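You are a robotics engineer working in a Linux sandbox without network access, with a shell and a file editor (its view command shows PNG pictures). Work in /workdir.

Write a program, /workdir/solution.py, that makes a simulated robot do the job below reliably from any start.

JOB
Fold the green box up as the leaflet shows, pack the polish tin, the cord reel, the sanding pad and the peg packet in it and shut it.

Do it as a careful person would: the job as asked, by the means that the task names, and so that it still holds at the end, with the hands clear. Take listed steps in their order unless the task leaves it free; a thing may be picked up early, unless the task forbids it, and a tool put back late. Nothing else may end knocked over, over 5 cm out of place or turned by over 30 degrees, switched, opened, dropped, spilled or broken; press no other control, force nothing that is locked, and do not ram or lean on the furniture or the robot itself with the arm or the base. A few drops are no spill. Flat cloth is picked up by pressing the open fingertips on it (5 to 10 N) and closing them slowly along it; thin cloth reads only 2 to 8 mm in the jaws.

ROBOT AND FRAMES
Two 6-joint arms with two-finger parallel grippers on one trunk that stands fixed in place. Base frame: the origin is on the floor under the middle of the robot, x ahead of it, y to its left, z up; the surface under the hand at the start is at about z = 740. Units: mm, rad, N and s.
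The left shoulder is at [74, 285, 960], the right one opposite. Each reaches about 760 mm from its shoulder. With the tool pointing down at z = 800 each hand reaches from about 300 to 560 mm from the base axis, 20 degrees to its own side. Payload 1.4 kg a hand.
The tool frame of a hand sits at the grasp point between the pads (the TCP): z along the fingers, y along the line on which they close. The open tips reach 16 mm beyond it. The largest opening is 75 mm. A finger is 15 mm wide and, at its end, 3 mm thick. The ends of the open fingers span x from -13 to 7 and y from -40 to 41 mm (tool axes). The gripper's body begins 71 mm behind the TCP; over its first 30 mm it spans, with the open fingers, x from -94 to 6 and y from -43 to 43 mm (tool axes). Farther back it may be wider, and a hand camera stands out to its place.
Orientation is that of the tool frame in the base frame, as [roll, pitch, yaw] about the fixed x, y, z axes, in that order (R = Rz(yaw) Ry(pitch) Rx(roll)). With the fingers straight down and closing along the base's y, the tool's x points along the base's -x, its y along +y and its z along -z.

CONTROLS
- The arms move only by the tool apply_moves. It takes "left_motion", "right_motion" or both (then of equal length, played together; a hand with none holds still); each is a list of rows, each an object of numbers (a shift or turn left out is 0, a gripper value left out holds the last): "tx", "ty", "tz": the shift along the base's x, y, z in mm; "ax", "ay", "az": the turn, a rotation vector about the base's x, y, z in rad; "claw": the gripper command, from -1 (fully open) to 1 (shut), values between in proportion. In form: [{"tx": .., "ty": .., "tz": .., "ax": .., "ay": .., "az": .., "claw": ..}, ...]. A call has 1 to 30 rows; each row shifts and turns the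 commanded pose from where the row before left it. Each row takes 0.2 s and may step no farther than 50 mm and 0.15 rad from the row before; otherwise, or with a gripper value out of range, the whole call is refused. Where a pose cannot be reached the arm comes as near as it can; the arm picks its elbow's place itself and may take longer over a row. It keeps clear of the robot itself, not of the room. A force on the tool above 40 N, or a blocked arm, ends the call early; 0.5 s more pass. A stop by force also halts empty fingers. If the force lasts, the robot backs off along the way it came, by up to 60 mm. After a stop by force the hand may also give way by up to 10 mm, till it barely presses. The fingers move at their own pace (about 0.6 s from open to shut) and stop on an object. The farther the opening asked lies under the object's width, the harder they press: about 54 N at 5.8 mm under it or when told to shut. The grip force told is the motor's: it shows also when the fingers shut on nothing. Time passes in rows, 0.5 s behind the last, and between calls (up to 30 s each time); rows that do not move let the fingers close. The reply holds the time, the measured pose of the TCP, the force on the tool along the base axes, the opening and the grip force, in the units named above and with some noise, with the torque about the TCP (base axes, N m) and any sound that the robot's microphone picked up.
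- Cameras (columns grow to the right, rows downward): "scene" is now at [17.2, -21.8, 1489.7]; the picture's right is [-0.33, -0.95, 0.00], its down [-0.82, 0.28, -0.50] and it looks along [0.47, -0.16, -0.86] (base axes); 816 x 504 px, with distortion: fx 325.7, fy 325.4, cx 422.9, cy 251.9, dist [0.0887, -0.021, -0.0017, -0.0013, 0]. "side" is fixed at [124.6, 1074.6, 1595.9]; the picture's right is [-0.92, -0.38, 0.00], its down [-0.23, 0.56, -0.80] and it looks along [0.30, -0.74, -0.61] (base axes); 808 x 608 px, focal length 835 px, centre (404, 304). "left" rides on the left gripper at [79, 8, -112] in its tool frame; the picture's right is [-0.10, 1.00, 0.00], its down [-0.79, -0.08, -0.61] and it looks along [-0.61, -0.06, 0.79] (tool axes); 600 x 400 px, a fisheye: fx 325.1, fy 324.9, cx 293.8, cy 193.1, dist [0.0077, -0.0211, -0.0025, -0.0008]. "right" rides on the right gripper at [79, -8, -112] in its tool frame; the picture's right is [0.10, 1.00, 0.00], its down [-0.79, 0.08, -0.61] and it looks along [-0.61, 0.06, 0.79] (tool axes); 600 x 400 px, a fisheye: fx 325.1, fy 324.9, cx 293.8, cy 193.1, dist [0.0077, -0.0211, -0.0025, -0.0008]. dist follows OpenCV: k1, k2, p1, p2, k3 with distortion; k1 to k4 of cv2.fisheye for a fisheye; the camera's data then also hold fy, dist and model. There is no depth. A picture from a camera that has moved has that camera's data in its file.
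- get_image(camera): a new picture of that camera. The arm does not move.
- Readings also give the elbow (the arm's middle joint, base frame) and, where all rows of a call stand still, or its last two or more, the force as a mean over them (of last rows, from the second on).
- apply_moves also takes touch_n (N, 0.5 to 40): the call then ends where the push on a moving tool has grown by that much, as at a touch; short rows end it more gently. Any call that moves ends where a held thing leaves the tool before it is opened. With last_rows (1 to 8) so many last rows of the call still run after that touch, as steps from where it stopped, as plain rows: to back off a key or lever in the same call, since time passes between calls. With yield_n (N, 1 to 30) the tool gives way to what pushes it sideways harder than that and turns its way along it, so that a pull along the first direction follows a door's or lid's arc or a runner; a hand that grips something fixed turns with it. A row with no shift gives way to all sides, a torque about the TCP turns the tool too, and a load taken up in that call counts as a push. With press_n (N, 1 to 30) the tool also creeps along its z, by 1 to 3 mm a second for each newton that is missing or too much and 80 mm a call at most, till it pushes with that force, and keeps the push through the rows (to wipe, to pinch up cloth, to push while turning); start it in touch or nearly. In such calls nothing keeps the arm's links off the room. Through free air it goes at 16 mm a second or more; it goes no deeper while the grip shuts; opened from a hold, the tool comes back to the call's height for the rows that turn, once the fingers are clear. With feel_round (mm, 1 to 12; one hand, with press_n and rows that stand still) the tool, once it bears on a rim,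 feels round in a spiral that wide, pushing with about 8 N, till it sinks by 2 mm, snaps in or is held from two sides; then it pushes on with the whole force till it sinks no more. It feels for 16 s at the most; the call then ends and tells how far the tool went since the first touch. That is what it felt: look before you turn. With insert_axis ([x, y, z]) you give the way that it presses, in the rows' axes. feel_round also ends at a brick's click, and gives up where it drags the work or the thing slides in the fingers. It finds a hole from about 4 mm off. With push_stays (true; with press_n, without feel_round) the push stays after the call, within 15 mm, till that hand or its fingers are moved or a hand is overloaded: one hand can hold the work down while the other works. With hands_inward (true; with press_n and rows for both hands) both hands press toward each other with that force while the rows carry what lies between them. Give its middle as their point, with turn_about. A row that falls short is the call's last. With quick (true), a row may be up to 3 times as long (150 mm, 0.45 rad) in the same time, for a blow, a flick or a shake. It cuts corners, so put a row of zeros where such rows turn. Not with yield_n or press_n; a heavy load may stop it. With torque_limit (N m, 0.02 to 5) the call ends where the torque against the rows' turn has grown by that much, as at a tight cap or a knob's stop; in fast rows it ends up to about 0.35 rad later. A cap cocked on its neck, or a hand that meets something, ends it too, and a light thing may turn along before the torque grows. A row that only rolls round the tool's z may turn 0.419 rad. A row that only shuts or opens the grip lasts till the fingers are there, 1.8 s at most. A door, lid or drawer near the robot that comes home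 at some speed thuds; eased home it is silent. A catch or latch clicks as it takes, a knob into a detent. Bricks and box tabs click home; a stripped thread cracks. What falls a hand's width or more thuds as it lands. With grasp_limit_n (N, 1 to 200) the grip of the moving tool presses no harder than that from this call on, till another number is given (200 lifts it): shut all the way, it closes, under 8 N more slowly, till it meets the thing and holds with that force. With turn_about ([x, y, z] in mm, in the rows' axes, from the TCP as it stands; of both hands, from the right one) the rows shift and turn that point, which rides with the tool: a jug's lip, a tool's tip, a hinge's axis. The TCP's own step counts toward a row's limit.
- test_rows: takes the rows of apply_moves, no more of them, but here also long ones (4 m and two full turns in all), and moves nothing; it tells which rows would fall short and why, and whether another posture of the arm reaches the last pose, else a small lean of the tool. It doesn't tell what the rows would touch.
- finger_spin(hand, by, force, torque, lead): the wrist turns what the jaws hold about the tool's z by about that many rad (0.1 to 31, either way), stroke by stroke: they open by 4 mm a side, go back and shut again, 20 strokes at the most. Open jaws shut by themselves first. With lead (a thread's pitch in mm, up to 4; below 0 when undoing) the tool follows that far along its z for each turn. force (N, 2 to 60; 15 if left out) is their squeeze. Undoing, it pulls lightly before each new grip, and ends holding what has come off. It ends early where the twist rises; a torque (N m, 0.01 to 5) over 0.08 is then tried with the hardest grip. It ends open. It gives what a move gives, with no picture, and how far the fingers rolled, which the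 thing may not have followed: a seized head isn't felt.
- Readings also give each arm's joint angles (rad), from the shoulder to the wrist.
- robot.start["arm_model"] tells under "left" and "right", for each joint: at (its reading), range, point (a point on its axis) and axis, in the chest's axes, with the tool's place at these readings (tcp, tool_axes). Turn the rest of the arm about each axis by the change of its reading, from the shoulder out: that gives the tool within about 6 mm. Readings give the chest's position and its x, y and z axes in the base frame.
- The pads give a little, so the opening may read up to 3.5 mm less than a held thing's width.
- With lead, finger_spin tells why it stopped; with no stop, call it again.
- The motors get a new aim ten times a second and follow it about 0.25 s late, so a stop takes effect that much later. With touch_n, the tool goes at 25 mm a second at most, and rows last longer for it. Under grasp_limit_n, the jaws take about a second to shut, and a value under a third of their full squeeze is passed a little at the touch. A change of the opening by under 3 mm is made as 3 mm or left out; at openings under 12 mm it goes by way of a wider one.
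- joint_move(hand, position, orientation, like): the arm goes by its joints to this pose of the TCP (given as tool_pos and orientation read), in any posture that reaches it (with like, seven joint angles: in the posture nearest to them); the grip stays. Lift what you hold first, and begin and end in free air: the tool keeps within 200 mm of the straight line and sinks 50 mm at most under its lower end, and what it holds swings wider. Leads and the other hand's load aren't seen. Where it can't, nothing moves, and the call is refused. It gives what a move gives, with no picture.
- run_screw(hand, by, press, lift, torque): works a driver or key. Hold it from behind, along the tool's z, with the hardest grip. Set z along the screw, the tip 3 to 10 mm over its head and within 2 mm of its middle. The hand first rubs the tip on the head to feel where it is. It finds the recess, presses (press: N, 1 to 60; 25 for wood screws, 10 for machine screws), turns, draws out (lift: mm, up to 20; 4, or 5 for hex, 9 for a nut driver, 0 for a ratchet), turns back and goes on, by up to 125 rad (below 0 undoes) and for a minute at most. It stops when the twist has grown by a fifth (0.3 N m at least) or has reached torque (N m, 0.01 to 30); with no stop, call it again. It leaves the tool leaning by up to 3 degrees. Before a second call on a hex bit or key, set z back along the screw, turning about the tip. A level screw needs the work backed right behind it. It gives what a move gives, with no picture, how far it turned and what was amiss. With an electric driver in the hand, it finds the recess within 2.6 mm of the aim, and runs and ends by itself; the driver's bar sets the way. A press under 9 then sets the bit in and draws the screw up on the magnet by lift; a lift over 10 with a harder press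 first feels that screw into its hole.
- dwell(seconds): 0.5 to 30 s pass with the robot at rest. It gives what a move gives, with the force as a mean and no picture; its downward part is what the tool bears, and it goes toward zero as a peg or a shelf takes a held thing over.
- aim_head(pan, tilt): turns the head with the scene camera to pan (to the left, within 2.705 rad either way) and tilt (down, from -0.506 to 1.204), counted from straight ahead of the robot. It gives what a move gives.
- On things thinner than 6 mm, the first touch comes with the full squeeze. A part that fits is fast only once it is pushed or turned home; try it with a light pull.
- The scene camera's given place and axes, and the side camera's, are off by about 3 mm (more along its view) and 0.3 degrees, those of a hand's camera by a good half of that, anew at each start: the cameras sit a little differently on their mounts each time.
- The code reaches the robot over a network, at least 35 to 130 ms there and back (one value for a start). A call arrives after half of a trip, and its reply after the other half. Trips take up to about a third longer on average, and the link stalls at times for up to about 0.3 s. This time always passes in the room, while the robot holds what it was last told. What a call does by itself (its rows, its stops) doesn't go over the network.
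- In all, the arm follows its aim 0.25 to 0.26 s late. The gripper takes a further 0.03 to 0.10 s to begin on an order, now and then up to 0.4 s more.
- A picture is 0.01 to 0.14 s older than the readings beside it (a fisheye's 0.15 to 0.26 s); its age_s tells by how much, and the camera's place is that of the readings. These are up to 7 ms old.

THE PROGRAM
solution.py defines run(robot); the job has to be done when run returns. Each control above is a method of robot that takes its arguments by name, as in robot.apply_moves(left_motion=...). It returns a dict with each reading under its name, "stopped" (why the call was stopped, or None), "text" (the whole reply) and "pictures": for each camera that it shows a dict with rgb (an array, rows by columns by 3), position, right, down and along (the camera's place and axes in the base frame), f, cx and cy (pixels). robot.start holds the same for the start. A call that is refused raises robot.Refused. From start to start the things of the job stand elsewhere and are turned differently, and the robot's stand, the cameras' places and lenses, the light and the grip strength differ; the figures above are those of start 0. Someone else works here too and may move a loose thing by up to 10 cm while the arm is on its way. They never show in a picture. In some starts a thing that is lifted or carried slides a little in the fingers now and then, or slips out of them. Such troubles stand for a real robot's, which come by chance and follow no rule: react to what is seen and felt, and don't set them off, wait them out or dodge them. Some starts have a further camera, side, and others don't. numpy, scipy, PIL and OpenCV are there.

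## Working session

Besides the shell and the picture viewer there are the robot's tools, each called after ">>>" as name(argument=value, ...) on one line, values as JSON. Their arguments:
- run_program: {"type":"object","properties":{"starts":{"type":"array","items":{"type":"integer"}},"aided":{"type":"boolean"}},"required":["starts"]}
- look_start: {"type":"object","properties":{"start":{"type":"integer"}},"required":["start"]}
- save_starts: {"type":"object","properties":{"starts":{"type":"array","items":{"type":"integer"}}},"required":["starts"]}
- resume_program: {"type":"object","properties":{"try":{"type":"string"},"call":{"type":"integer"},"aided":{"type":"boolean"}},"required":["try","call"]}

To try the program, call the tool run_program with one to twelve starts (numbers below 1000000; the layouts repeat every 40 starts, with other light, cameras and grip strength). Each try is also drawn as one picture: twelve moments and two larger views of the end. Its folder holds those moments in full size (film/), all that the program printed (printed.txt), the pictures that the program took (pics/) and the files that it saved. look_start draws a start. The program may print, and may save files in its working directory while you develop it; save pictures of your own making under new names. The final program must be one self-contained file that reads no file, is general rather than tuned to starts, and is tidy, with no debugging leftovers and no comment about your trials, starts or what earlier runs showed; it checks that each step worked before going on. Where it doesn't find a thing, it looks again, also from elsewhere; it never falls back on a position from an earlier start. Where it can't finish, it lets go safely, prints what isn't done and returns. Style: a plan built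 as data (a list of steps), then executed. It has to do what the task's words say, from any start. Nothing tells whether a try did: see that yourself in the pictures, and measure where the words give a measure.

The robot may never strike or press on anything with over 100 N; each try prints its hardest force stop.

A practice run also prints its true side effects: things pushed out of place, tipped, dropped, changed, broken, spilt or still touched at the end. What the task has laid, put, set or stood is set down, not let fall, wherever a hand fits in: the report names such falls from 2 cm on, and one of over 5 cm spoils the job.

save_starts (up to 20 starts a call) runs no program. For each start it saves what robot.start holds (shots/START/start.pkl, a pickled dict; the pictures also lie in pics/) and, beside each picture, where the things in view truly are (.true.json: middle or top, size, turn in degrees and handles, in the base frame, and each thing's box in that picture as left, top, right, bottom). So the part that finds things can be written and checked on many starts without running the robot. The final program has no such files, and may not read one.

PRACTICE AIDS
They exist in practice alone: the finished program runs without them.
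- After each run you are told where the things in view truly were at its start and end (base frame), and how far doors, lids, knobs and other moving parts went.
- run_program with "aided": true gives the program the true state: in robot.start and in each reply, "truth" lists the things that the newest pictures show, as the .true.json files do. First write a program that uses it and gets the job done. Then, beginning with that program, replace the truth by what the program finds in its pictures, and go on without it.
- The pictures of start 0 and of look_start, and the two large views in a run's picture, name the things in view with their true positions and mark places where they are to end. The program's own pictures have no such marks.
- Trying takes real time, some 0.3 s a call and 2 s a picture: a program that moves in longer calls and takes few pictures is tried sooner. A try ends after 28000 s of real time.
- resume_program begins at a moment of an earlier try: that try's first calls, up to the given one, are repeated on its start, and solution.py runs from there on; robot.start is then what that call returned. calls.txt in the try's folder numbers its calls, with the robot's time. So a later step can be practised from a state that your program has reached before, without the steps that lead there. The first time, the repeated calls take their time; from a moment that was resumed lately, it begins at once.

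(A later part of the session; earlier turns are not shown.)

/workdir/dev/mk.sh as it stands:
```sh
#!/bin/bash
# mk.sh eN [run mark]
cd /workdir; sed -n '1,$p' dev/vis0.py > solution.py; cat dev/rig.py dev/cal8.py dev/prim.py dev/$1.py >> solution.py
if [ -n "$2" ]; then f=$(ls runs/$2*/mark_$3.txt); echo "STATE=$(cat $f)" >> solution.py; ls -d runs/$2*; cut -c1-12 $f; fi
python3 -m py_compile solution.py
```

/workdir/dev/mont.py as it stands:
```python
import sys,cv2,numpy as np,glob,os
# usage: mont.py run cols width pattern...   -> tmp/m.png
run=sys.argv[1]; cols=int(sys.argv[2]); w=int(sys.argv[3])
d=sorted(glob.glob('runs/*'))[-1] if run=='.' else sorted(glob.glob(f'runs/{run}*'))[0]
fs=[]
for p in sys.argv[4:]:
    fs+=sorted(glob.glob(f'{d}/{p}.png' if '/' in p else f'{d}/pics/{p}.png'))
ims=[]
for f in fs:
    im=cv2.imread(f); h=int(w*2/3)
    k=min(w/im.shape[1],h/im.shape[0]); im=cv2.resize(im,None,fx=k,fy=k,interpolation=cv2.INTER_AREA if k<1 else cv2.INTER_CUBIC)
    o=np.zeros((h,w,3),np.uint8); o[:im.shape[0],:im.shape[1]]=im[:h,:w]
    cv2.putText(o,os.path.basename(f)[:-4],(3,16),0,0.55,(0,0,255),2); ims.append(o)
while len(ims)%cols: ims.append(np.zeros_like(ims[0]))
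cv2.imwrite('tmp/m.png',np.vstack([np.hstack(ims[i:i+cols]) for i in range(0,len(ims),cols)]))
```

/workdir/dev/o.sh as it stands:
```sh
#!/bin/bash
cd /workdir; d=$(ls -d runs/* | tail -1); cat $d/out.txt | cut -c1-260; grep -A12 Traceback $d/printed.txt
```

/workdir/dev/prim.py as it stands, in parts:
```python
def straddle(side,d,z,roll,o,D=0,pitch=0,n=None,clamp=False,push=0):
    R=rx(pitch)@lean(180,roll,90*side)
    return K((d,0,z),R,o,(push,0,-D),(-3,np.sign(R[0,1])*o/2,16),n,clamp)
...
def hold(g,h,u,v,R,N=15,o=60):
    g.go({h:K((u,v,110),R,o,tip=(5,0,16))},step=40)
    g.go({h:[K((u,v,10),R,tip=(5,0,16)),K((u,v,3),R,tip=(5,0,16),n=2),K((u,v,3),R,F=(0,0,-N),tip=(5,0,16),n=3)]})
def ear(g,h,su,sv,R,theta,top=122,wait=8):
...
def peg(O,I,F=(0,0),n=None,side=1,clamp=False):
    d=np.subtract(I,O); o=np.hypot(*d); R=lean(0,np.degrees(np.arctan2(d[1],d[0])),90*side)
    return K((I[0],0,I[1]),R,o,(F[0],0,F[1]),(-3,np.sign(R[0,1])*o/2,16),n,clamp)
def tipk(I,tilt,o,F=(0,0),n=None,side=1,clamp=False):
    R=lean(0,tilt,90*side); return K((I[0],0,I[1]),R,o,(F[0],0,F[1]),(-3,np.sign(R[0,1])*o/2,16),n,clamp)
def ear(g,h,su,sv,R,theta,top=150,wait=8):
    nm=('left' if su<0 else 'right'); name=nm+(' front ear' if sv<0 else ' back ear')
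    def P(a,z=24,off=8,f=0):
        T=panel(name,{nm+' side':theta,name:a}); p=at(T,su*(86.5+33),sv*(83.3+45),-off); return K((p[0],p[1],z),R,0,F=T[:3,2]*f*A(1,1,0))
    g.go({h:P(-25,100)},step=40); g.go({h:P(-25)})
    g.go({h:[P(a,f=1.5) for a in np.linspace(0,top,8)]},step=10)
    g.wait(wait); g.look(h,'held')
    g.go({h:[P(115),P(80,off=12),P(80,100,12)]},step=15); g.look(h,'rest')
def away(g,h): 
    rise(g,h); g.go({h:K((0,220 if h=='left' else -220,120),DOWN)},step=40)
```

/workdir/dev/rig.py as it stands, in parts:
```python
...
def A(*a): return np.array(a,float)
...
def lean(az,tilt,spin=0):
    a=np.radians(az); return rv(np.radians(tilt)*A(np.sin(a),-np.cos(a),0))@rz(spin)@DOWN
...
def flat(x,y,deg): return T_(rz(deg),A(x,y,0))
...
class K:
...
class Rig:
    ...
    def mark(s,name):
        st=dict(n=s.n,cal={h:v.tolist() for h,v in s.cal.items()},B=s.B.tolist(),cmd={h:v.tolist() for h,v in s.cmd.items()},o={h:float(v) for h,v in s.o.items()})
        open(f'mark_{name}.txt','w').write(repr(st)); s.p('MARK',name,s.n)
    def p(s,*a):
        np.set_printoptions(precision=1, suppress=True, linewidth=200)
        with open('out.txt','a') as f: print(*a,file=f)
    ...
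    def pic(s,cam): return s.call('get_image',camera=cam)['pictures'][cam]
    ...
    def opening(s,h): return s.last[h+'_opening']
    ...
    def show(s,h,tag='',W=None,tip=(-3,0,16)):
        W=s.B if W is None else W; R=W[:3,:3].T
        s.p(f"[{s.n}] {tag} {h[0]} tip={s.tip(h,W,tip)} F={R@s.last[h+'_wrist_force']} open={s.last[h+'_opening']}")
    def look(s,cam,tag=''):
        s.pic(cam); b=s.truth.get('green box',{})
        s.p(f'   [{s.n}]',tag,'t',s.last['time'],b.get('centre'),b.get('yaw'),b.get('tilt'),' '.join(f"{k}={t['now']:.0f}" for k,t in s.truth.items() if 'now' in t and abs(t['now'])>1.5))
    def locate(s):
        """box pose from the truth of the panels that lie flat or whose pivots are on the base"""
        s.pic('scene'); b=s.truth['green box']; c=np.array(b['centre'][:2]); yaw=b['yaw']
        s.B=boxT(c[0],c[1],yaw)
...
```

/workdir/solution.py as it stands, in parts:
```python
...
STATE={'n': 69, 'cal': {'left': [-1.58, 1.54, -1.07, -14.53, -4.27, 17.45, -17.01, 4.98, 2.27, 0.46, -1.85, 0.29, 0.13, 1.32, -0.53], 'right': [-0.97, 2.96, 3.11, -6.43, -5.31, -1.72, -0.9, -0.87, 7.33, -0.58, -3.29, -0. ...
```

>>> resume_program(try="021_start8", call=69, aided=true)

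```text
start 8: the program ran to its end; ended at 220 s after 57 calls; force stops 0; side effects: none; picture: runs/026_start8/film.png
truly, at the start (base frame, mm): green box middle [384.0, -27.0, 741.0], turned 3.0 degrees; polish tin middle [382.0, -286.0, 750.0], turned 178.0 degrees; green box inside top [384.0, -25.0, 743.0], turned 3.0 degrees; cord reel middle [547.0, -278.0, 751.0], turned 79.0 degrees; sanding pad middle [291.0, -368.0, 750.0], turned -25.0 degrees; peg packet middle [245.0, -227.0, 750.0], turned 78.0 degrees; green box left side middle [274.0, -32.0, 741.0], turned to 0.0 degrees (shut 90.0, open 0.0); green box left back ear middle [269.0, 78.0, 741.0], turned to 0.0 degrees (shut 90.0, open 0.0); green box left front ear middle [280.0, -145.0, 741.0], turned to -0.0 degrees (shut 90.0, open 0.0); green box back wall middle [379.0, 84.0, 741.0], turned to -0.0 degrees (shut 90.0, open 0.0); green box front wall middle [390.0, -138.0, 741.0], turned to -0.0 degrees (shut 90.0, open 0.0); green box wall top middle [391.0, -165.0, 741.0], turned to -0.0 degrees (shut 90.0, open 0.0); green box left lid wing middle [273.0, 187.0, 741.0], turned to 0.0 degrees (shut 90.0, open 0.0); green box inner wall middle [393.0, -192.0, 741.0], turned to 0.0 degrees (shut 90.0, open 0.0); green box right side middle [495.0, -21.0, 741.0], turned to 0.0 degrees (shut 90.0, open 0.0); green box lid middle [374.0, 189.0, 741.0], turned to 0.0 degrees (shut 90.0, open 0.0)
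truly, at the end (base frame, mm): green box middle [372.0, -26.0, 741.0], turned 3.0 degrees; polish tin middle [382.0, -286.0, 750.0], turned 178.0 degrees; green box inside top [372.0, -25.0, 743.0], turned 3.0 degrees; cord reel middle [547.0, -278.0, 751.0], turned 79.0 degrees; sanding pad middle [291.0, -368.0, 750.0], turned -25.0 degrees; peg packet middle [245.0, -227.0, 750.0], turned 78.0 degrees; green box lid middle [360.0, 190.0, 741.0], turned to 0.0 degrees (shut 90.0, open 0.0); green box inner wall middle [381.0, -191.0, 743.0], turned to 1.2 degrees (shut 90.0, open 0.0); green box wall top middle [379.0, -164.0, 742.0], turned to 0.7 degrees (shut 90.0, open 0.0); green box lid flap middle [354.0, 290.0, 742.0], turned to 0.0 degrees (shut 90.0, open 0.0); green box left lid wing middle [259.0, 187.0, 742.0], turned to 0.1 degrees (shut 90.0, open 0.0); green box right lid wing middle [460.0, 198.0, 742.0], turned to 0.0 degrees (shut 90.0, open 0.0); green box back wall middle [366.0, 84.0, 741.0], turned to -0.0 degrees (shut 90.0, open 0.0); green box front wall middle [378.0, -137.0, 742.0], turned to 0.2 degrees (shut 90.0, open 0.0); green box right front ear middle [448.0, -114.0, 775.0], turned to 73.1 degrees (shut 90.0, open 0.0); green box right back ear middle [440.0, 59.0, 775.0], turned to 93.1 degrees (shut 90.0, open 0.0)
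truly, parts that move: green box left side turns from 90 (shut) to 0 (open) degrees: 0 at the start, 0 to 96.7 on the way, 57.2 at the end; green box left back ear turns from 90 (shut) to 0 (open) degrees: 0 at the start, 0 to 161.8 on the way, 96.2 at the end; green box left front ear turns from 90 (shut) to 0 (open) degrees: -0 at the start, -0 to 16.1 on the way, 3.4 at the end; green box back wall turns from 90 (shut) to 0 (open) degrees: -0 at the start, -0.1 to 0.3 on the way, -0 at the end; green box front wall turns from 90 (shut) to 0 (open) degrees: -0 at the start, -0.1 to 0.8 on the way, 0.2 at the end; green box wall top turns from 90 (shut) to 0 (open) degrees: -0 at the start, -0.2 to 0.8 on the way, 0.7 at the end; green box left lid wing turns from 90 (shut) to 0 (open) degrees: 0 at the start, 0 to 0.1 on the way, 0.1 at the end; green box inner wall turns from 90 (shut) to 0 (open) degrees: 0 at the start, 0 to 1.3 on the way, 1.2 at the end
```

```bash
cd /workdir; dev/o.sh; python3 dev/mont.py . 2 700 '*side'
```

```text
UNREACH right [106.8 -38.8 110. ] [ 32.9  71.  -71.5  91.7  -0.9 -60. ]
UNREACH right [21.  0. 75.] [  19.    19.2   28.2   42.9    1.4 -164.8]
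UNREACH right [21.  0.  8.] [  19.1   29.4   32.6   28.3    1.4 -164.7]
UNREACH right [21.  0.  3.] [  19.1   30.2   32.8   27.3    1.4 -164.6]
UNREACH right [21.  0.  3.] [  19.1   35.7   36.1   30.7   -1.1 -164.3]
UNREACH right [21.  0.  3.] [  19.8   35.8   35.9   30.8   -0.9 -163.7]
UNREACH right [21.  0.  3.] [  26.4   37.8   30.8   36.3   -7.5 -157.9]
UNREACH right [21.  0.  3.] [  31.5   41.4   24.8   42.1  -13.7 -152.9]
UNREACH right [21.  0.  3.] [  36.1   46.6   17.3   48.8  -19.4 -147.3]
   [77] rolled open=31.2 inner wall=0.2 tip=[-31.6   1.1   8.4]
UNREACH right [21.  0.  3.] [  34.7   42.2   17.8   49.3  -22.6 -147.4]
UNREACH right [21.  0.  3.] [  25.9   32.    27.6   35.   -10.3 -157.6]
UNREACH right [21.  0. 75.] [  20.4   19.5   27.3   44.2   -1.  -163.4]
   [79] rest open=75.0 inner wall=0.1 tip=[-43.4  10.   73. ]
   [83]  t 124.3 [376.0, -27.0, 742.0] 3.0 0 right side=69 left side=63
MARK c 83
   [90] held t 145.2 [376.0, -26.0, 741.0] 3.0 0 right side=69 left side=97 left front ear=16
   [92] rest t 148.2 [377.0, -27.0, 741.0] 3.0 0 right side=69 left side=64 left front ear=3
   [97] held t 163.7 [377.0, -27.0, 741.0] 4.0 0 right side=64 right front ear=153 left side=64 left front ear=3
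   [99] rest t 166.8 [377.0, -27.0, 741.0] 4.0 0 right side=64 right front ear=91 left side=64 left front ear=3
MARK d 104
   [111] held t 192.3 [374.0, -24.0, 741.0] 4.0 0 right side=65 right front ear=78 left side=57 left front ear=3 left back ear=162
   [113] rest t 195.3 [374.0, -24.0, 741.0] 4.0 0 right side=65 right front ear=77 left side=57 left front ear=3 left back ear=96
   [118] held t 210.9 [374.0, -24.0, 741.0] 4.0 0 right side=64 right front ear=77 right back ear=157 left side=57 left front ear=3 left back ear=96
   [120] rest t 213.9 [374.0, -24.0, 741.0] 4.0 0 right side=64 right front ear=76 right back ear=93 left side=57 left front ear=3 left back ear=96
MARK e 126
```

```bash
cd /workdir; cat > dev/e13.py <<'E'
def lift(g,h,W,L,side,d,N=16,rolls=(5,10,18,28)):
    def S(*a,**k): return straddle(side,*a,**k)
    def go(*keys,**kw): return g.go({h:list(keys)},W,**kw)
    D=20; o=min(75,L+d+8)
    go(S(d,75,-2.5,o),step=40); go(S(d,8,-2.5,o),S(d,3,-2.5,o,n=2),S(d,3,-2.5,o,D,n=3)); g.show(h,'down',W); g.look(h)
    go(S(d,3,-2.5,L+d,D,n=3,clamp=True),grasp_limit_n=N); g.show(h,'clamp',W); g.look(h)
    c=g.opening(h)
    for r in rolls: go(S(d,3,r,c-r*.15,D,n=2,clamp=True)); g.show(h,r,W); g.look(h)
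    g.o[h]=g.opening(h)
    go(S(d,3,r,o,10,n=3),S(d,3,10,o),S(d,75,0,o)); g.look(h,'rest')
def run(robot):
    g=Rig(robot,STATE)
    away(g,'right'); g.locate()
    lift(g,'right',g.B@flat(0,-141.4,90),47,-1,18)
    away(g,'right'); g.locate(); g.look('right'); g.mark('c')
    hold(g,'left',0,60,lean(-90,30,-90))
    for su,th in ((-1,63),(1,69)): ear(g,'right',su,-1,lean(90,35,90),th)
    away(g,'right'); away(g,'left'); g.locate(); g.mark('d')
    hold(g,'right',0,-45,lean(90,25,90),o=30)
    for su,th in ((-1,63),(1,69)): ear(g,'left',su,1,lean(-90,35,-90),th)
    away(g,'left'); away(g,'right'); g.locate(); g.pic('side'); g.mark('e')
E
dev/mk.sh e13 021 b
```

```text
runs/021_start8
{'n': 69, 'c
```

>>> resume_program(try="021_start8", call=69, aided=true)

```text
start 8: the program ran to its end; ended at 231 s after 65 calls; force stops 0; side effects: none; picture: runs/027_start8/film.png
truly, at the start (base frame, mm): green box middle [384.0, -27.0, 741.0], turned 3.0 degrees; polish tin middle [382.0, -286.0, 750.0], turned 178.0 degrees; green box inside top [384.0, -25.0, 743.0], turned 3.0 degrees; cord reel middle [547.0, -278.0, 751.0], turned 79.0 degrees; sanding pad middle [291.0, -368.0, 750.0], turned -25.0 degrees; peg packet middle [245.0, -227.0, 750.0], turned 78.0 degrees; green box left side middle [274.0, -32.0, 741.0], turned to 0.0 degrees (shut 90.0, open 0.0); green box left back ear middle [269.0, 78.0, 741.0], turned to 0.0 degrees (shut 90.0, open 0.0); green box left front ear middle [280.0, -145.0, 741.0], turned to -0.0 degrees (shut 90.0, open 0.0); green box back wall middle [379.0, 84.0, 741.0], turned to -0.0 degrees (shut 90.0, open 0.0); green box front wall middle [390.0, -138.0, 741.0], turned to -0.0 degrees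 (shut 90.0, open 0.0); green box wall top middle [391.0, -165.0, 741.0], turned to -0.0 degrees (shut 90.0, open 0.0); green box left lid wing middle [273.0, 187.0, 741.0], turned to 0.0 degrees (shut 90.0, open 0.0); green box inner wall middle [393.0, -192.0, 741.0], turned to 0.0 degrees (shut 90.0, open 0.0); green box right side middle [495.0, -21.0, 741.0], turned to 0.0 degrees (shut 90.0, open 0.0); green box lid middle [374.0, 189.0, 741.0], turned to 0.0 degrees (shut 90.0, open 0.0)
truly, at the end (base frame, mm): green box middle [377.0, -25.0, 742.0], turned 4.0 degrees; polish tin middle [382.0, -286.0, 750.0], turned 178.0 degrees; green box inside top [377.0, -23.0, 743.0], turned 4.0 degrees; cord reel middle [547.0, -278.0, 751.0], turned 79.0 degrees; sanding pad middle [291.0, -368.0, 750.0], turned -25.0 degrees; peg packet middle [245.0, -227.0, 750.0], turned 78.0 degrees; green box lid middle [362.0, 191.0, 741.0], turned to 0.0 degrees (shut 90.0, open 0.0); green box inner wall middle [388.0, -190.0, 745.0], turned to 7.0 degrees (shut 90.0, open 0.0); green box wall top middle [387.0, -163.0, 742.0], turned to 0.7 degrees (shut 90.0, open 0.0); green box lid flap middle [355.0, 291.0, 742.0], turned to 0.0 degrees (shut 90.0, open 0.0); green box right lid wing middle [462.0, 201.0, 742.0], turned to 0.0 degrees (shut 90.0, open 0.0); green box left lid wing middle [261.0, 187.0, 742.0], turned to 0.0 degrees (shut 90.0, open 0.0); green box back wall middle [369.0, 85.0, 741.0], turned to -0.0 degrees (shut 90.0, open 0.0); green box front wall middle [385.0, -136.0, 742.0], turned to 0.2 degrees (shut 90.0, open 0.0); green box left front ear middle [309.0, -113.0, 777.0], turned to 90.2 degrees (shut 90.0, open 0.0); green box right front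 ear middle [454.0, -105.0, 776.0], turned to 87.5 degrees (shut 90.0, open 0.0)
truly, parts that move: green box left side turns from 90 (shut) to 0 (open) degrees: 0 at the start, 0 to 62.8 on the way, 58.3 at the end; green box left back ear turns from 90 (shut) to 0 (open) degrees: 0 at the start, 0 to 153.3 on the way, 91 at the end; green box left front ear turns from 90 (shut) to 0 (open) degrees: -0 at the start, -0 to 152.2 on the way, 90.2 at the end; green box back wall turns from 90 (shut) to 0 (open) degrees: -0 at the start, -0 to 0.2 on the way, -0 at the end; green box front wall turns from 90 (shut) to 0 (open) degrees: -0 at the start, -0.2 to 0.8 on the way, 0.2 at the end; green box wall top turns from 90 (shut) to 0 (open) degrees: -0 at the start, -0 to 12.3 on the way, 0.7 at the end; green box left lid wing turns from 90 (shut) to 0 (open) degrees: 0 at the start, 0 to 0 on the way, 0 at the end; green box inner wall turns from 90 (shut) to 0 (open) degrees: 0 at the start, 0 to 26.3 on the way, 7 at the end
```

```bash
cd /workdir; dev/o.sh; python3 dev/mont.py . 2 700 '*side'
```

```text
UNREACH right [106.8 -38.8 110. ] [ 32.9  71.  -71.5  91.7  -0.9 -60. ]
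[74] down r tip=[-22.8   0.3  -1.3] F=[ 0.2 -0.  20.6] open=72.6
   [75]  t 109.0 [382.0, -30.0, 741.0] 4.0 0 right side=69 left side=63
[76] clamp r tip=[-18.7   0.9  -1. ] F=[-1.  -2.8 19.6] open=60.6
   [77]  t 110.4 [382.0, -34.0, 741.0] 4.0 0 right side=69 left side=63
[78] 5 r tip=[-17.7   0.7   3.3] F=[-2.7 -0.8 19.4] open=59.4
   [79]  t 111.9 [382.0, -34.0, 741.0] 4.0 0 right side=69 wall top=5 inner wall=5 left side=63
[80] 10 r tip=[-17.9   0.9   6.2] F=[-1.2 -1.9 21.7] open=57.0
   [81]  t 113.5 [382.0, -34.0, 741.0] 4.0 0 right side=69 wall top=9 inner wall=9 left side=63
[82] 18 r tip=[-19.9   1.2   9.5] F=[-1.3 -0.8 22.1] open=48.6
   [83]  t 114.5 [382.0, -33.0, 742.0] 4.0 0 right side=69 wall top=12 inner wall=13 left side=63
[84] 28 r tip=[-17.7   1.2  13.8] F=[-0.1 -2.6 17.5] open=47.4
   [85]  t 116.1 [382.0, -33.0, 742.0] 4.0 0 right side=69 wall top=10 inner wall=26 left side=63
   [87] rest t 118.8 [381.0, -27.0, 742.0] 4.0 0 right side=69 inner wall=7 left side=63
   [91]  t 120.8 [381.0, -27.0, 742.0] 4.0 0 right side=69 inner wall=7 left side=63
MARK c 91
   [98] held t 145.0 [381.0, -27.0, 741.0] 4.0 0 right side=69 inner wall=7 left side=59 left front ear=152
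   [100] rest t 148.0 [381.0, -27.0, 741.0] 4.0 0 right side=69 inner wall=7 left side=59 left front ear=90
   [105] held t 163.5 [381.0, -27.0, 741.0] 4.0 0 right side=62 right front ear=148 inner wall=7 left side=59 left front ear=90
   [107] rest t 166.6 [381.0, -27.0, 741.0] 4.0 0 right side=62 right front ear=88 inner wall=7 left side=59 left front ear=90
MARK d 112
   [119] held t 200.0 [378.0, -24.0, 741.0] 4.0 0 right side=62 right front ear=88 inner wall=7 left side=58 left front ear=90 left back ear=153
   [121] rest t 203.1 [378.0, -24.0, 741.0] 4.0 0 right side=62 right front ear=88 inner wall=7 left side=58 left front ear=90 left back ear=91
   [126] held t 218.6 [378.0, -24.0, 741.0] 4.0 0 right side=63 right front ear=88 right back ear=151 inner wall=7 left side=58 left front ear=90 left back ear=91
   [128] rest t 221.6 [378.0, -24.0, 741.0] 4.0 0 right side=63 right front ear=88 right back ear=90 inner wall=7 left side=58 left front ear=90 left back ear=91
MARK e 134
```

```bash
cd /workdir; cat > dev/e14.py <<'E'
def run(robot):
    g=Rig(robot,STATE); h='right'
    hold(g,'left',0,25,lean(-90,30,-90),N=18,o=30)
    W=g.B@flat(0,-86.5,90); sd=-1
    def go(*keys,**kw):
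        g.go({h:list(keys)},W,**kw); k=keys[-1]; g.show(h,str(k.p[[0,2]]),W,k.tip); g.look(h); g.pic('side')
    g.go({h:tipk((-125,80),55,0,side=sd)},W,step=40)
    go(tipk((-120,10),55,0,side=sd),tipk((-118,2),55,0,(0,-2),side=sd,n=2))
    go(tipk((-88,2),55,0,(2,-2),side=sd),step=8)
    go(tipk((-80,28),55,20,(2,1),side=sd),step=8)
    go(tipk((-68,50),55,45,(2,1),side=sd),step=8)
    go(tipk((-36,72),55,55,(3,0),side=sd),step=8)
    go(tipk((3,78),50,55,(3,-1),side=sd),step=8)
    go(peg((-2,32),(33,66),(5,-3),side=sd),step=8)
    g.mark('f')
    go(peg((-2,30),(36,48),(5,-4),side=sd),step=8)
    go(peg((-2,22),(29,29),(4,-4),side=sd),step=8)
    go(peg((-2,16),(18,19),(3,-2),side=sd),step=8)
    go(peg((-2,14),(8,14),(3,0),side=sd,n=3),peg((-2,14),(8,14),(3,0),side=sd,n=4,clamp=True),grasp_limit_n=30)
    g.o[h]=9
    go(peg((-15,14),(21,14),side=sd,n=4),peg((-15,90),(21,90),side=sd))
    away(g,'left'); away(g,'right'); g.locate(); g.look(h); g.pic('side'); g.mark('g')
E
dev/mk.sh e14 027 e
```

```text
runs/027_start8
{'n': 134, '
```

>>> resume_program(try="027_start8", call=134, aided=true)

```text
start 8: the program ran to its end; ended at 267 s after 46 calls; force stops 0; side effects: none; picture: runs/028_start8/film.png
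truly, at the start (base frame, mm): green box middle [384.0, -27.0, 741.0], turned 3.0 degrees; polish tin middle [382.0, -286.0, 750.0], turned 178.0 degrees; green box inside top [384.0, -25.0, 743.0], turned 3.0 degrees; cord reel middle [547.0, -278.0, 751.0], turned 79.0 degrees; sanding pad middle [291.0, -368.0, 750.0], turned -25.0 degrees; peg packet middle [245.0, -227.0, 750.0], turned 78.0 degrees; green box left side middle [274.0, -32.0, 741.0], turned to 0.0 degrees (shut 90.0, open 0.0); green box left back ear middle [269.0, 78.0, 741.0], turned to 0.0 degrees (shut 90.0, open 0.0); green box left front ear middle [280.0, -145.0, 741.0], turned to -0.0 degrees (shut 90.0, open 0.0); green box back wall middle [379.0, 84.0, 741.0], turned to -0.0 degrees (shut 90.0, open 0.0); green box front wall middle [390.0, -138.0, 741.0], turned to -0.0 degrees (shut 90.0, open 0.0); green box wall top middle [391.0, -165.0, 741.0], turned to -0.0 degrees (shut 90.0, open 0.0); green box left lid wing middle [273.0, 187.0, 741.0], turned to 0.0 degrees (shut 90.0, open 0.0); green box inner wall middle [393.0, -192.0, 741.0], turned to 0.0 degrees (shut 90.0, open 0.0); green box right side middle [495.0, -21.0, 741.0], turned to 0.0 degrees (shut 90.0, open 0.0); green box lid middle [374.0, 189.0, 741.0], turned to 0.0 degrees (shut 90.0, open 0.0)
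truly, at the end (base frame, mm): green box middle [371.0, -20.0, 741.0], turned 4.0 degrees; polish tin middle [377.0, -266.0, 750.0], turned 176.0 degrees; green box inside top [371.0, -18.0, 743.0], turned 4.0 degrees; cord reel middle [547.0, -278.0, 751.0], turned 79.0 degrees; sanding pad middle [291.0, -368.0, 750.0], turned -25.0 degrees; peg packet middle [245.0, -227.0, 750.0], turned 78.0 degrees; green box lid middle [357.0, 196.0, 742.0], turned to -0.0 degrees (shut 90.0, open 0.0); green box inner wall middle [382.0, -184.0, 746.0], turned to 9.4 degrees (shut 90.0, open 0.0); green box wall top middle [380.0, -158.0, 742.0], turned to 1.1 degrees (shut 90.0, open 0.0); green box right lid wing middle [457.0, 206.0, 742.0], turned to 0.0 degrees (shut 90.0, open 0.0); green box back wall middle [364.0, 91.0, 742.0], turned to 0.0 degrees (shut 90.0, open 0.0); green box left lid wing middle [256.0, 193.0, 742.0], turned to 0.1 degrees (shut 90.0, open 0.0); green box lid flap middle [350.0, 297.0, 742.0], turned to 0.0 degrees (shut 90.0, open 0.0); green box right back ear middle [439.0, 68.0, 775.0], turned to 89.4 degrees (shut 90.0, open 0.0); green box front wall middle [378.0, -130.0, 742.0], turned to 0.0 degrees (shut 90.0, open 0.0); green box left back ear middle [290.0, 58.0, 776.0], turned to 90.8 degrees (shut 90.0, open 0.0)
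truly, parts that move: green box left side turns from 90 (shut) to 0 (open) degrees: 0 at the start, 0 to 62.8 on the way, 58.3 at the end; green box left back ear turns from 90 (shut) to 0 (open) degrees: 0 at the start, 0 to 153.3 on the way, 90.8 at the end; green box left front ear turns from 90 (shut) to 0 (open) degrees: -0 at the start, -0 to 152.2 on the way, 90.1 at the end; green box back wall turns from 90 (shut) to 0 (open) degrees: -0 at the start, -0 to 0.3 on the way, 0 at the end; green box front wall turns from 90 (shut) to 0 (open) degrees: -0 at the start, -0.2 to 0.8 on the way, 0 at the end; green box wall top turns from 90 (shut) to 0 (open) degrees: -0 at the start, -0 to 12.3 on the way, 1.1 at the end; green box left lid wing turns from 90 (shut) to 0 (open) degrees: 0 at the start, 0 to 0.1 on the way, 0.1 at the end; green box inner wall turns from 90 (shut) to 0 (open) degrees: 0 at the start, 0 to 26.3 on the way, 9.4 at the end
```

```bash
cd /workdir; dev/o.sh | sed 's/ ear//g'; python3 dev/mont.py . 4 450 '*right'
```

```text
[138] [-118.    2.] r tip=[-118.32   -1.85    9.33] F=[-2.35 -3.44  3.5 ] open=0.0
   [139]  t 241.6 [377.0, -25.0, 741.0] 4.0 0 inner wall=7 left front=90 right front=87 right back=90 left back=91 right side=63 left side=58
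[141] [-88.   2.] r tip=[-97.    0.6   8.2] F=[-8.4 -1.1  5.9] open=0.0
   [142]  t 243.3 [377.0, -25.0, 741.0] 4.0 0 inner wall=8 left front=90 right front=87 right back=90 left back=91 right side=63 left side=58
[144] [-80.  28.] r tip=[-84.1   0.6  27.9] F=[-3.9  1.1 -0.7] open=20.4
   [145]  t 244.8 [377.0, -25.0, 741.0] 4.0 0 inner wall=8 left front=90 right front=87 right back=90 left back=91 right side=63 left side=58
[147] [-68.  50.] r tip=[-70.1  -0.3  49.2] F=[-3.2 -0.9 -0.8] open=45.0
   [148]  t 245.9 [377.0, -25.0, 741.0] 4.0 0 inner wall=9 left front=90 right front=87 right back=90 left back=91 right side=63 left side=58
[150] [-36.  72.] r tip=[-30.1   3.7  69.5] F=[-0.9 -0.7 -1.1] open=54.6
   [151]  t 247.6 [377.0, -25.0, 741.0] 4.0 0 inner wall=9 left front=90 right front=87 right back=90 left back=91 right side=63 left side=58
[153] [ 3. 78.] r tip=[ 7.2  2.8 74.8] F=[-0.5  1.9  0.3] open=54.6
   [154]  t 249.3 [377.0, -25.0, 741.0] 4.0 0 inner wall=9 left front=90 right front=87 right back=90 left back=91 right side=63 left side=58
[156] [33. 66.] r tip=[39.8  7.  59.9] F=[-0.6  3.9  0.5] open=48.6
   [157]  t 251.1 [377.0, -25.0, 741.0] 4.0 0 inner wall=9 left front=90 right front=87 right back=90 left back=91 right side=63 left side=58
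MARK f 158
[159] [36. 48.] r tip=[45.8  5.4 42.4] F=[0.5 1.4 0.2] open=42.6
   [160]  t 252.4 [377.0, -25.0, 741.0] 4.0 0 inner wall=9 left front=90 right front=87 right back=90 left back=91 right side=63 left side=58
[162] [29. 29.] r tip=[39.3  2.6 24.6] F=[-2.1  2.8 -0.5] open=33.6
   [163]  t 253.5 [377.0, -25.0, 741.0] 4.0 0 inner wall=9 left front=90 right front=87 right back=90 left back=91 right side=63 left side=58
[165] [18. 19.] r tip=[27.6 -1.  19. ] F=[ 1.4 -2.5 -0.6] open=21.9
   [166]  t 254.6 [377.0, -25.0, 741.0] 4.0 0 inner wall=9 left front=90 right front=87 right back=90 left back=91 right side=63 left side=58
[168] [ 8. 14.] r tip=[21.7 -4.  17.5] F=[-0.8  1.5  1.2] open=0.0
   [169]  t 257.0 [377.0, -25.0, 741.0] 4.0 0 inner wall=9 left front=90 right front=87 right back=90 left back=91 right side=63 left side=58
[171] [21. 90.] r tip=[20.8  1.4 86.9] F=[ 0.6 -2.4 -1.9] open=36.0
   [172]  t 259.3 [377.0, -25.0, 741.0] 4.0 0 inner wall=9 left front=90 right front=87 right back=90 left back=91 right side=63 left side=58
   [179]  t 266.9 [371.0, -20.0, 741.0] 4.0 0 inner wall=9 left front=90 right front=87 right back=89 left back=91 right side=63 left side=58
MARK g 180
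```

View /workdir/tmp/m.png

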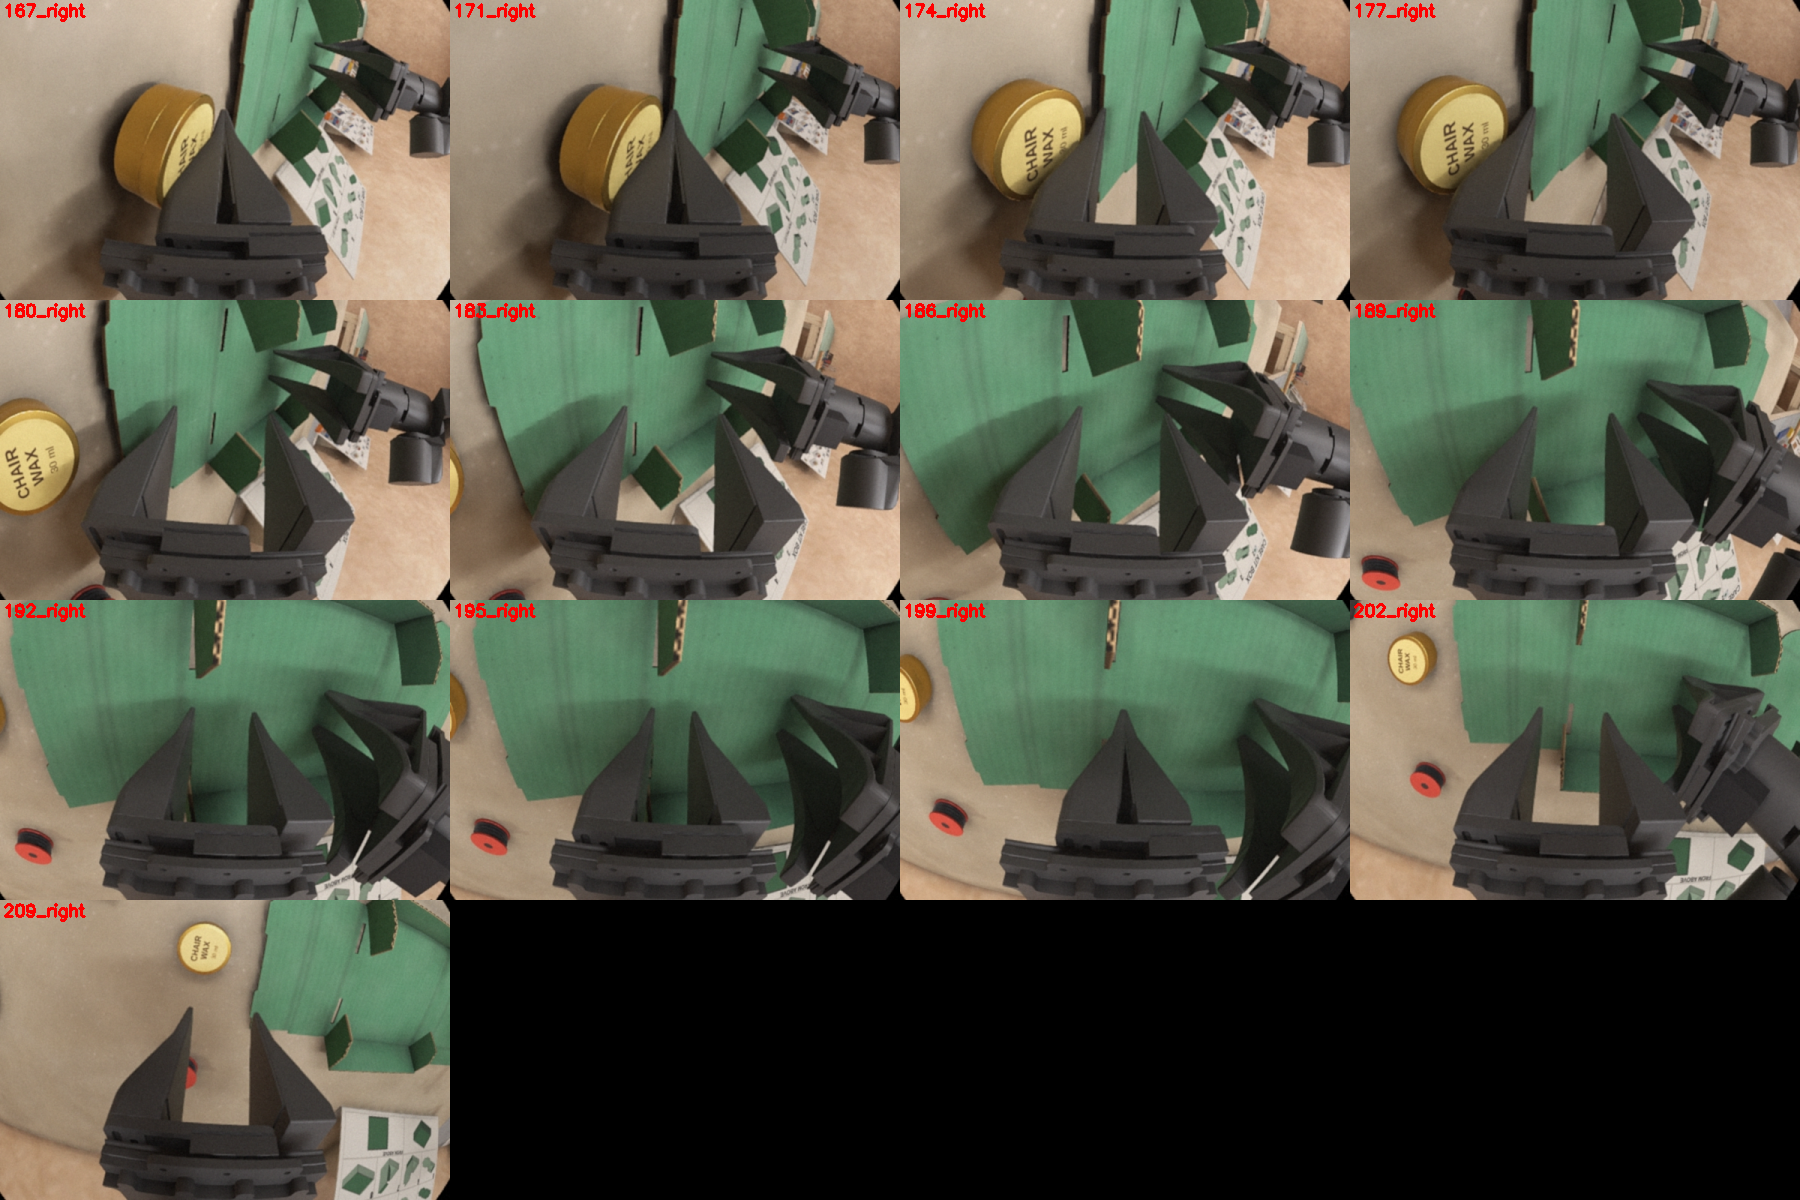

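```bash
cd /workdir; cat >> dev/prim.py <<'E'
def carry(g,h,name,to,spin=0,spin2=0,z=0):
    g.pic('scene'); c=A(*g.truth[name]['centre']); I=np.eye(4); T=(-3,0,8)
    R=lean(0,0,spin); R2=lean(0,0,spin2); up=A(0,0,95); to=A(to[0],to[1],c[2]+z)
    g.go({h:K(c+up,R,75,tip=T)},I,step=40); g.go({h:[K(c,R,tip=T),K(c,R,tip=T,n=5,clamp=True)]},I,grasp_limit_n=15); g.o[h]=w=g.opening(h)
    g.go({h:[K(c+up,R,tip=T),K(to+up,R2,tip=T),K(to+A(0,0,8),R2,tip=T),K(to,R2,tip=T,n=3),K(to,R2,min(75,w+12),tip=T,n=3),K(to+up,R2,tip=T)]},I)
E
sed -i "s/    hold(g,'left',0,25/    carry(g,'right','polish tin',(420,-420)); away(g,'right'); g.locate(); g.mark('e2')\n    hold(g,'left',0,25/" dev/e14.py; dev/mk.sh e14 027 e
```

```text
runs/027_start8
{'n': 134, '
```

>>> resume_program(try="027_start8", call=134, aided=true)

```text
start 8: the program ran to its end; ended at 282 s after 53 calls; force stops 1, the hardest at 40 N; side effects: none; picture: runs/029_start8/film.png
truly, at the start (base frame, mm): green box middle [384.0, -27.0, 741.0], turned 3.0 degrees; polish tin middle [382.0, -286.0, 750.0], turned 178.0 degrees; green box inside top [384.0, -25.0, 743.0], turned 3.0 degrees; cord reel middle [547.0, -278.0, 751.0], turned 79.0 degrees; sanding pad middle [291.0, -368.0, 750.0], turned -25.0 degrees; peg packet middle [245.0, -227.0, 750.0], turned 78.0 degrees; green box left side middle [274.0, -32.0, 741.0], turned to 0.0 degrees (shut 90.0, open 0.0); green box left back ear middle [269.0, 78.0, 741.0], turned to 0.0 degrees (shut 90.0, open 0.0); green box left front ear middle [280.0, -145.0, 741.0], turned to -0.0 degrees (shut 90.0, open 0.0); green box back wall middle [379.0, 84.0, 741.0], turned to -0.0 degrees (shut 90.0, open 0.0); green box front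 wall middle [390.0, -138.0, 741.0], turned to -0.0 degrees (shut 90.0, open 0.0); green box wall top middle [391.0, -165.0, 741.0], turned to -0.0 degrees (shut 90.0, open 0.0); green box left lid wing middle [273.0, 187.0, 741.0], turned to 0.0 degrees (shut 90.0, open 0.0); green box inner wall middle [393.0, -192.0, 741.0], turned to 0.0 degrees (shut 90.0, open 0.0); green box right side middle [495.0, -21.0, 741.0], turned to 0.0 degrees (shut 90.0, open 0.0); green box lid middle [374.0, 189.0, 741.0], turned to 0.0 degrees (shut 90.0, open 0.0)
truly, at the end (base frame, mm): green box middle [376.0, -17.0, 742.0], turned 4.0 degrees; polish tin middle [419.0, -419.0, 750.0], turned 179.0 degrees; green box inside top [375.0, -15.0, 743.0], turned 4.0 degrees; cord reel middle [547.0, -278.0, 751.0], turned 79.0 degrees; sanding pad middle [291.0, -368.0, 750.0], turned -25.0 degrees; peg packet middle [245.0, -227.0, 750.0], turned 78.0 degrees; green box lid middle [361.0, 199.0, 741.0], turned to 0.0 degrees (shut 90.0, open 0.0); green box inner wall middle [386.0, -181.0, 746.0], turned to 8.4 degrees (shut 90.0, open 0.0); green box wall top middle [385.0, -154.0, 742.0], turned to 0.7 degrees (shut 90.0, open 0.0); green box back wall middle [368.0, 94.0, 742.0], turned to -0.0 degrees (shut 90.0, open 0.0); green box left lid wing middle [261.0, 196.0, 742.0], turned to 0.0 degrees (shut 90.0, open 0.0); green box right lid wing middle [462.0, 209.0, 742.0], turned to 0.0 degrees (shut 90.0, open 0.0); green box lid flap middle [355.0, 300.0, 742.0], turned to 0.0 degrees (shut 90.0, open 0.0); green box front wall middle [383.0, -127.0, 742.0], turned to 0.8 degrees (shut 90.0, open 0.0); green box right back ear middle [443.0, 71.0, 775.0], turned to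 89.5 degrees (shut 90.0, open 0.0); green box left back ear middle [294.0, 61.0, 776.0], turned to 90.9 degrees (shut 90.0, open 0.0)
truly, parts that move: green box left side turns from 90 (shut) to 0 (open) degrees: 0 at the start, 0 to 58.3 on the way, 58.3 at the end; green box left back ear turns from 90 (shut) to 0 (open) degrees: 0 at the start, 0 to 91 on the way, 90.9 at the end; green box left front ear turns from 90 (shut) to 0 (open) degrees: -0 at the start, -0 to 90.2 on the way, 90.1 at the end; green box back wall turns from 90 (shut) to 0 (open) degrees: -0 at the start, -0 to 0.7 on the way, -0 at the end; green box front wall turns from 90 (shut) to 0 (open) degrees: -0 at the start, -0 to 1.6 on the way, 0.8 at the end; green box wall top turns from 90 (shut) to 0 (open) degrees: -0 at the start, -0 to 0.8 on the way, 0.7 at the end; green box left lid wing turns from 90 (shut) to 0 (open) degrees: 0 at the start, 0 to 0 on the way, 0 at the end; green box inner wall turns from 90 (shut) to 0 (open) degrees: 0 at the start, 0 to 8.4 on the way, 8.4 at the end
```

```bash
cd /workdir; dev/o.sh | sed 's/ ear//g'
```

```text
MARK e2 141
[145] [-118.    2.] r tip=[-121.     0.4    1.5] F=[1.4 1.3 2.3] open=0.0
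   [146]  t 255.9 [377.0, -25.0, 741.0] 4.0 0 inner wall=7 left front=90 right front=87 right back=90 left back=91 right side=63 left side=58
  [148] TEXT stopped in row 5 (right hand): the force on the tool passed its limit at 40 N (the readings are from after the stop); the commanded pose is now the measured one
   SHORT/STOP stopped in row 5 (right hand): the force on the tool passed its limit at 40 N (the readings are from after the stop); the commanded pose is now the measured one
[148] [-88.   2.] r tip=[-105.5   -3.5    3. ] F=[-0.7 -0.4 -0.4] open=0.0
   [149]  t 257.6 [377.0, -26.0, 741.0] 4.0 0 inner wall=7 left front=90 right front=87 right back=90 left back=91 right side=63 left side=58
[151] [-80.  28.] r tip=[-75.6   0.8  29.6] F=[-1.3 -1.  -1.1] open=20.4
   [152]  t 259.3 [376.0, -17.0, 743.0] 4.0 1 inner wall=8 front wall=2 left front=90 right front=87 right back=90 left back=91 right side=63 left side=58
[154] [-68.  50.] r tip=[-64.2   0.9  51.6] F=[-0.6  0.1 -0.4] open=45.3
   [155]  t 260.4 [376.0, -17.0, 742.0] 4.0 0 inner wall=8 left front=90 right front=87 right back=90 left back=91 right side=63 left side=58
[157] [-36.  72.] r tip=[-30.3   1.6  72.4] F=[-1.3 -1.5 -1.4] open=53.4
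   [158]  t 262.1 [376.0, -17.0, 742.0] 4.0 0 inner wall=8 left front=90 right front=87 right back=90 left back=91 right side=63 left side=58
[160] [ 3. 78.] r tip=[ 7.9  3.4 75.6] F=[0.  2.  0.4] open=53.4
   [161]  t 263.8 [376.0, -17.0, 742.0] 4.0 0 inner wall=8 left front=90 right front=87 right back=90 left back=91 right side=63 left side=58
[163] [33. 66.] r tip=[41.   6.4 61.2] F=[-0.8 -1.8 -1.2] open=50.4
   [164]  t 265.5 [376.0, -17.0, 742.0] 4.0 0 inner wall=8 left front=90 right front=87 right back=90 left back=91 right side=63 left side=58
MARK f 165
[166] [36. 48.] r tip=[47.4  5.2 43.1] F=[-1.6  3.3  0.8] open=41.7
   [167]  t 266.8 [376.0, -17.0, 742.0] 4.0 0 inner wall=8 left front=90 right front=87 right back=90 left back=91 right side=63 left side=58
[169] [29. 29.] r tip=[39.9  2.8 24.6] F=[-1.4  3.2 -0.6] open=32.7
   [170]  t 267.9 [376.0, -17.0, 742.0] 4.0 0 inner wall=8 left front=90 right front=87 right back=90 left back=91 right side=63 left side=58
[172] [18. 19.] r tip=[28.8 -0.5 18.5] F=[-0.1 -1.4  0.7] open=20.7
   [173]  t 269.3 [376.0, -17.0, 742.0] 4.0 0 inner wall=8 left front=90 right front=87 right back=90 left back=91 right side=63 left side=58
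[175] [ 8. 14.] r tip=[22.3 -3.8 17.7] F=[-0.7 -0.4  1.1] open=0.0
   [176]  t 271.8 [376.0, -17.0, 742.0] 4.0 0 inner wall=8 left front=90 right front=87 right back=90 left back=91 right side=63 left side=58
[178] [21. 90.] r tip=[21.3  0.2 87.1] F=[-0.2  0.4 -1.8] open=36.0
   [179]  t 274.1 [376.0, -17.0, 742.0] 4.0 0 inner wall=8 left front=90 right front=87 right back=90 left back=91 right side=63 left side=58
  [181] TEXT left hand out of reach, approached as far as the arm can: row 6 (row 6: the arm would meet the other arm; short by 6.0 mm and 0.017 rad)
   SHORT/STOP None
   [186]  t 281.7 [376.0, -17.0, 742.0] 4.0 0 inner wall=8 left front=90 right front=87 right back=90 left back=91 right side=63 left side=58
MARK g 187
```

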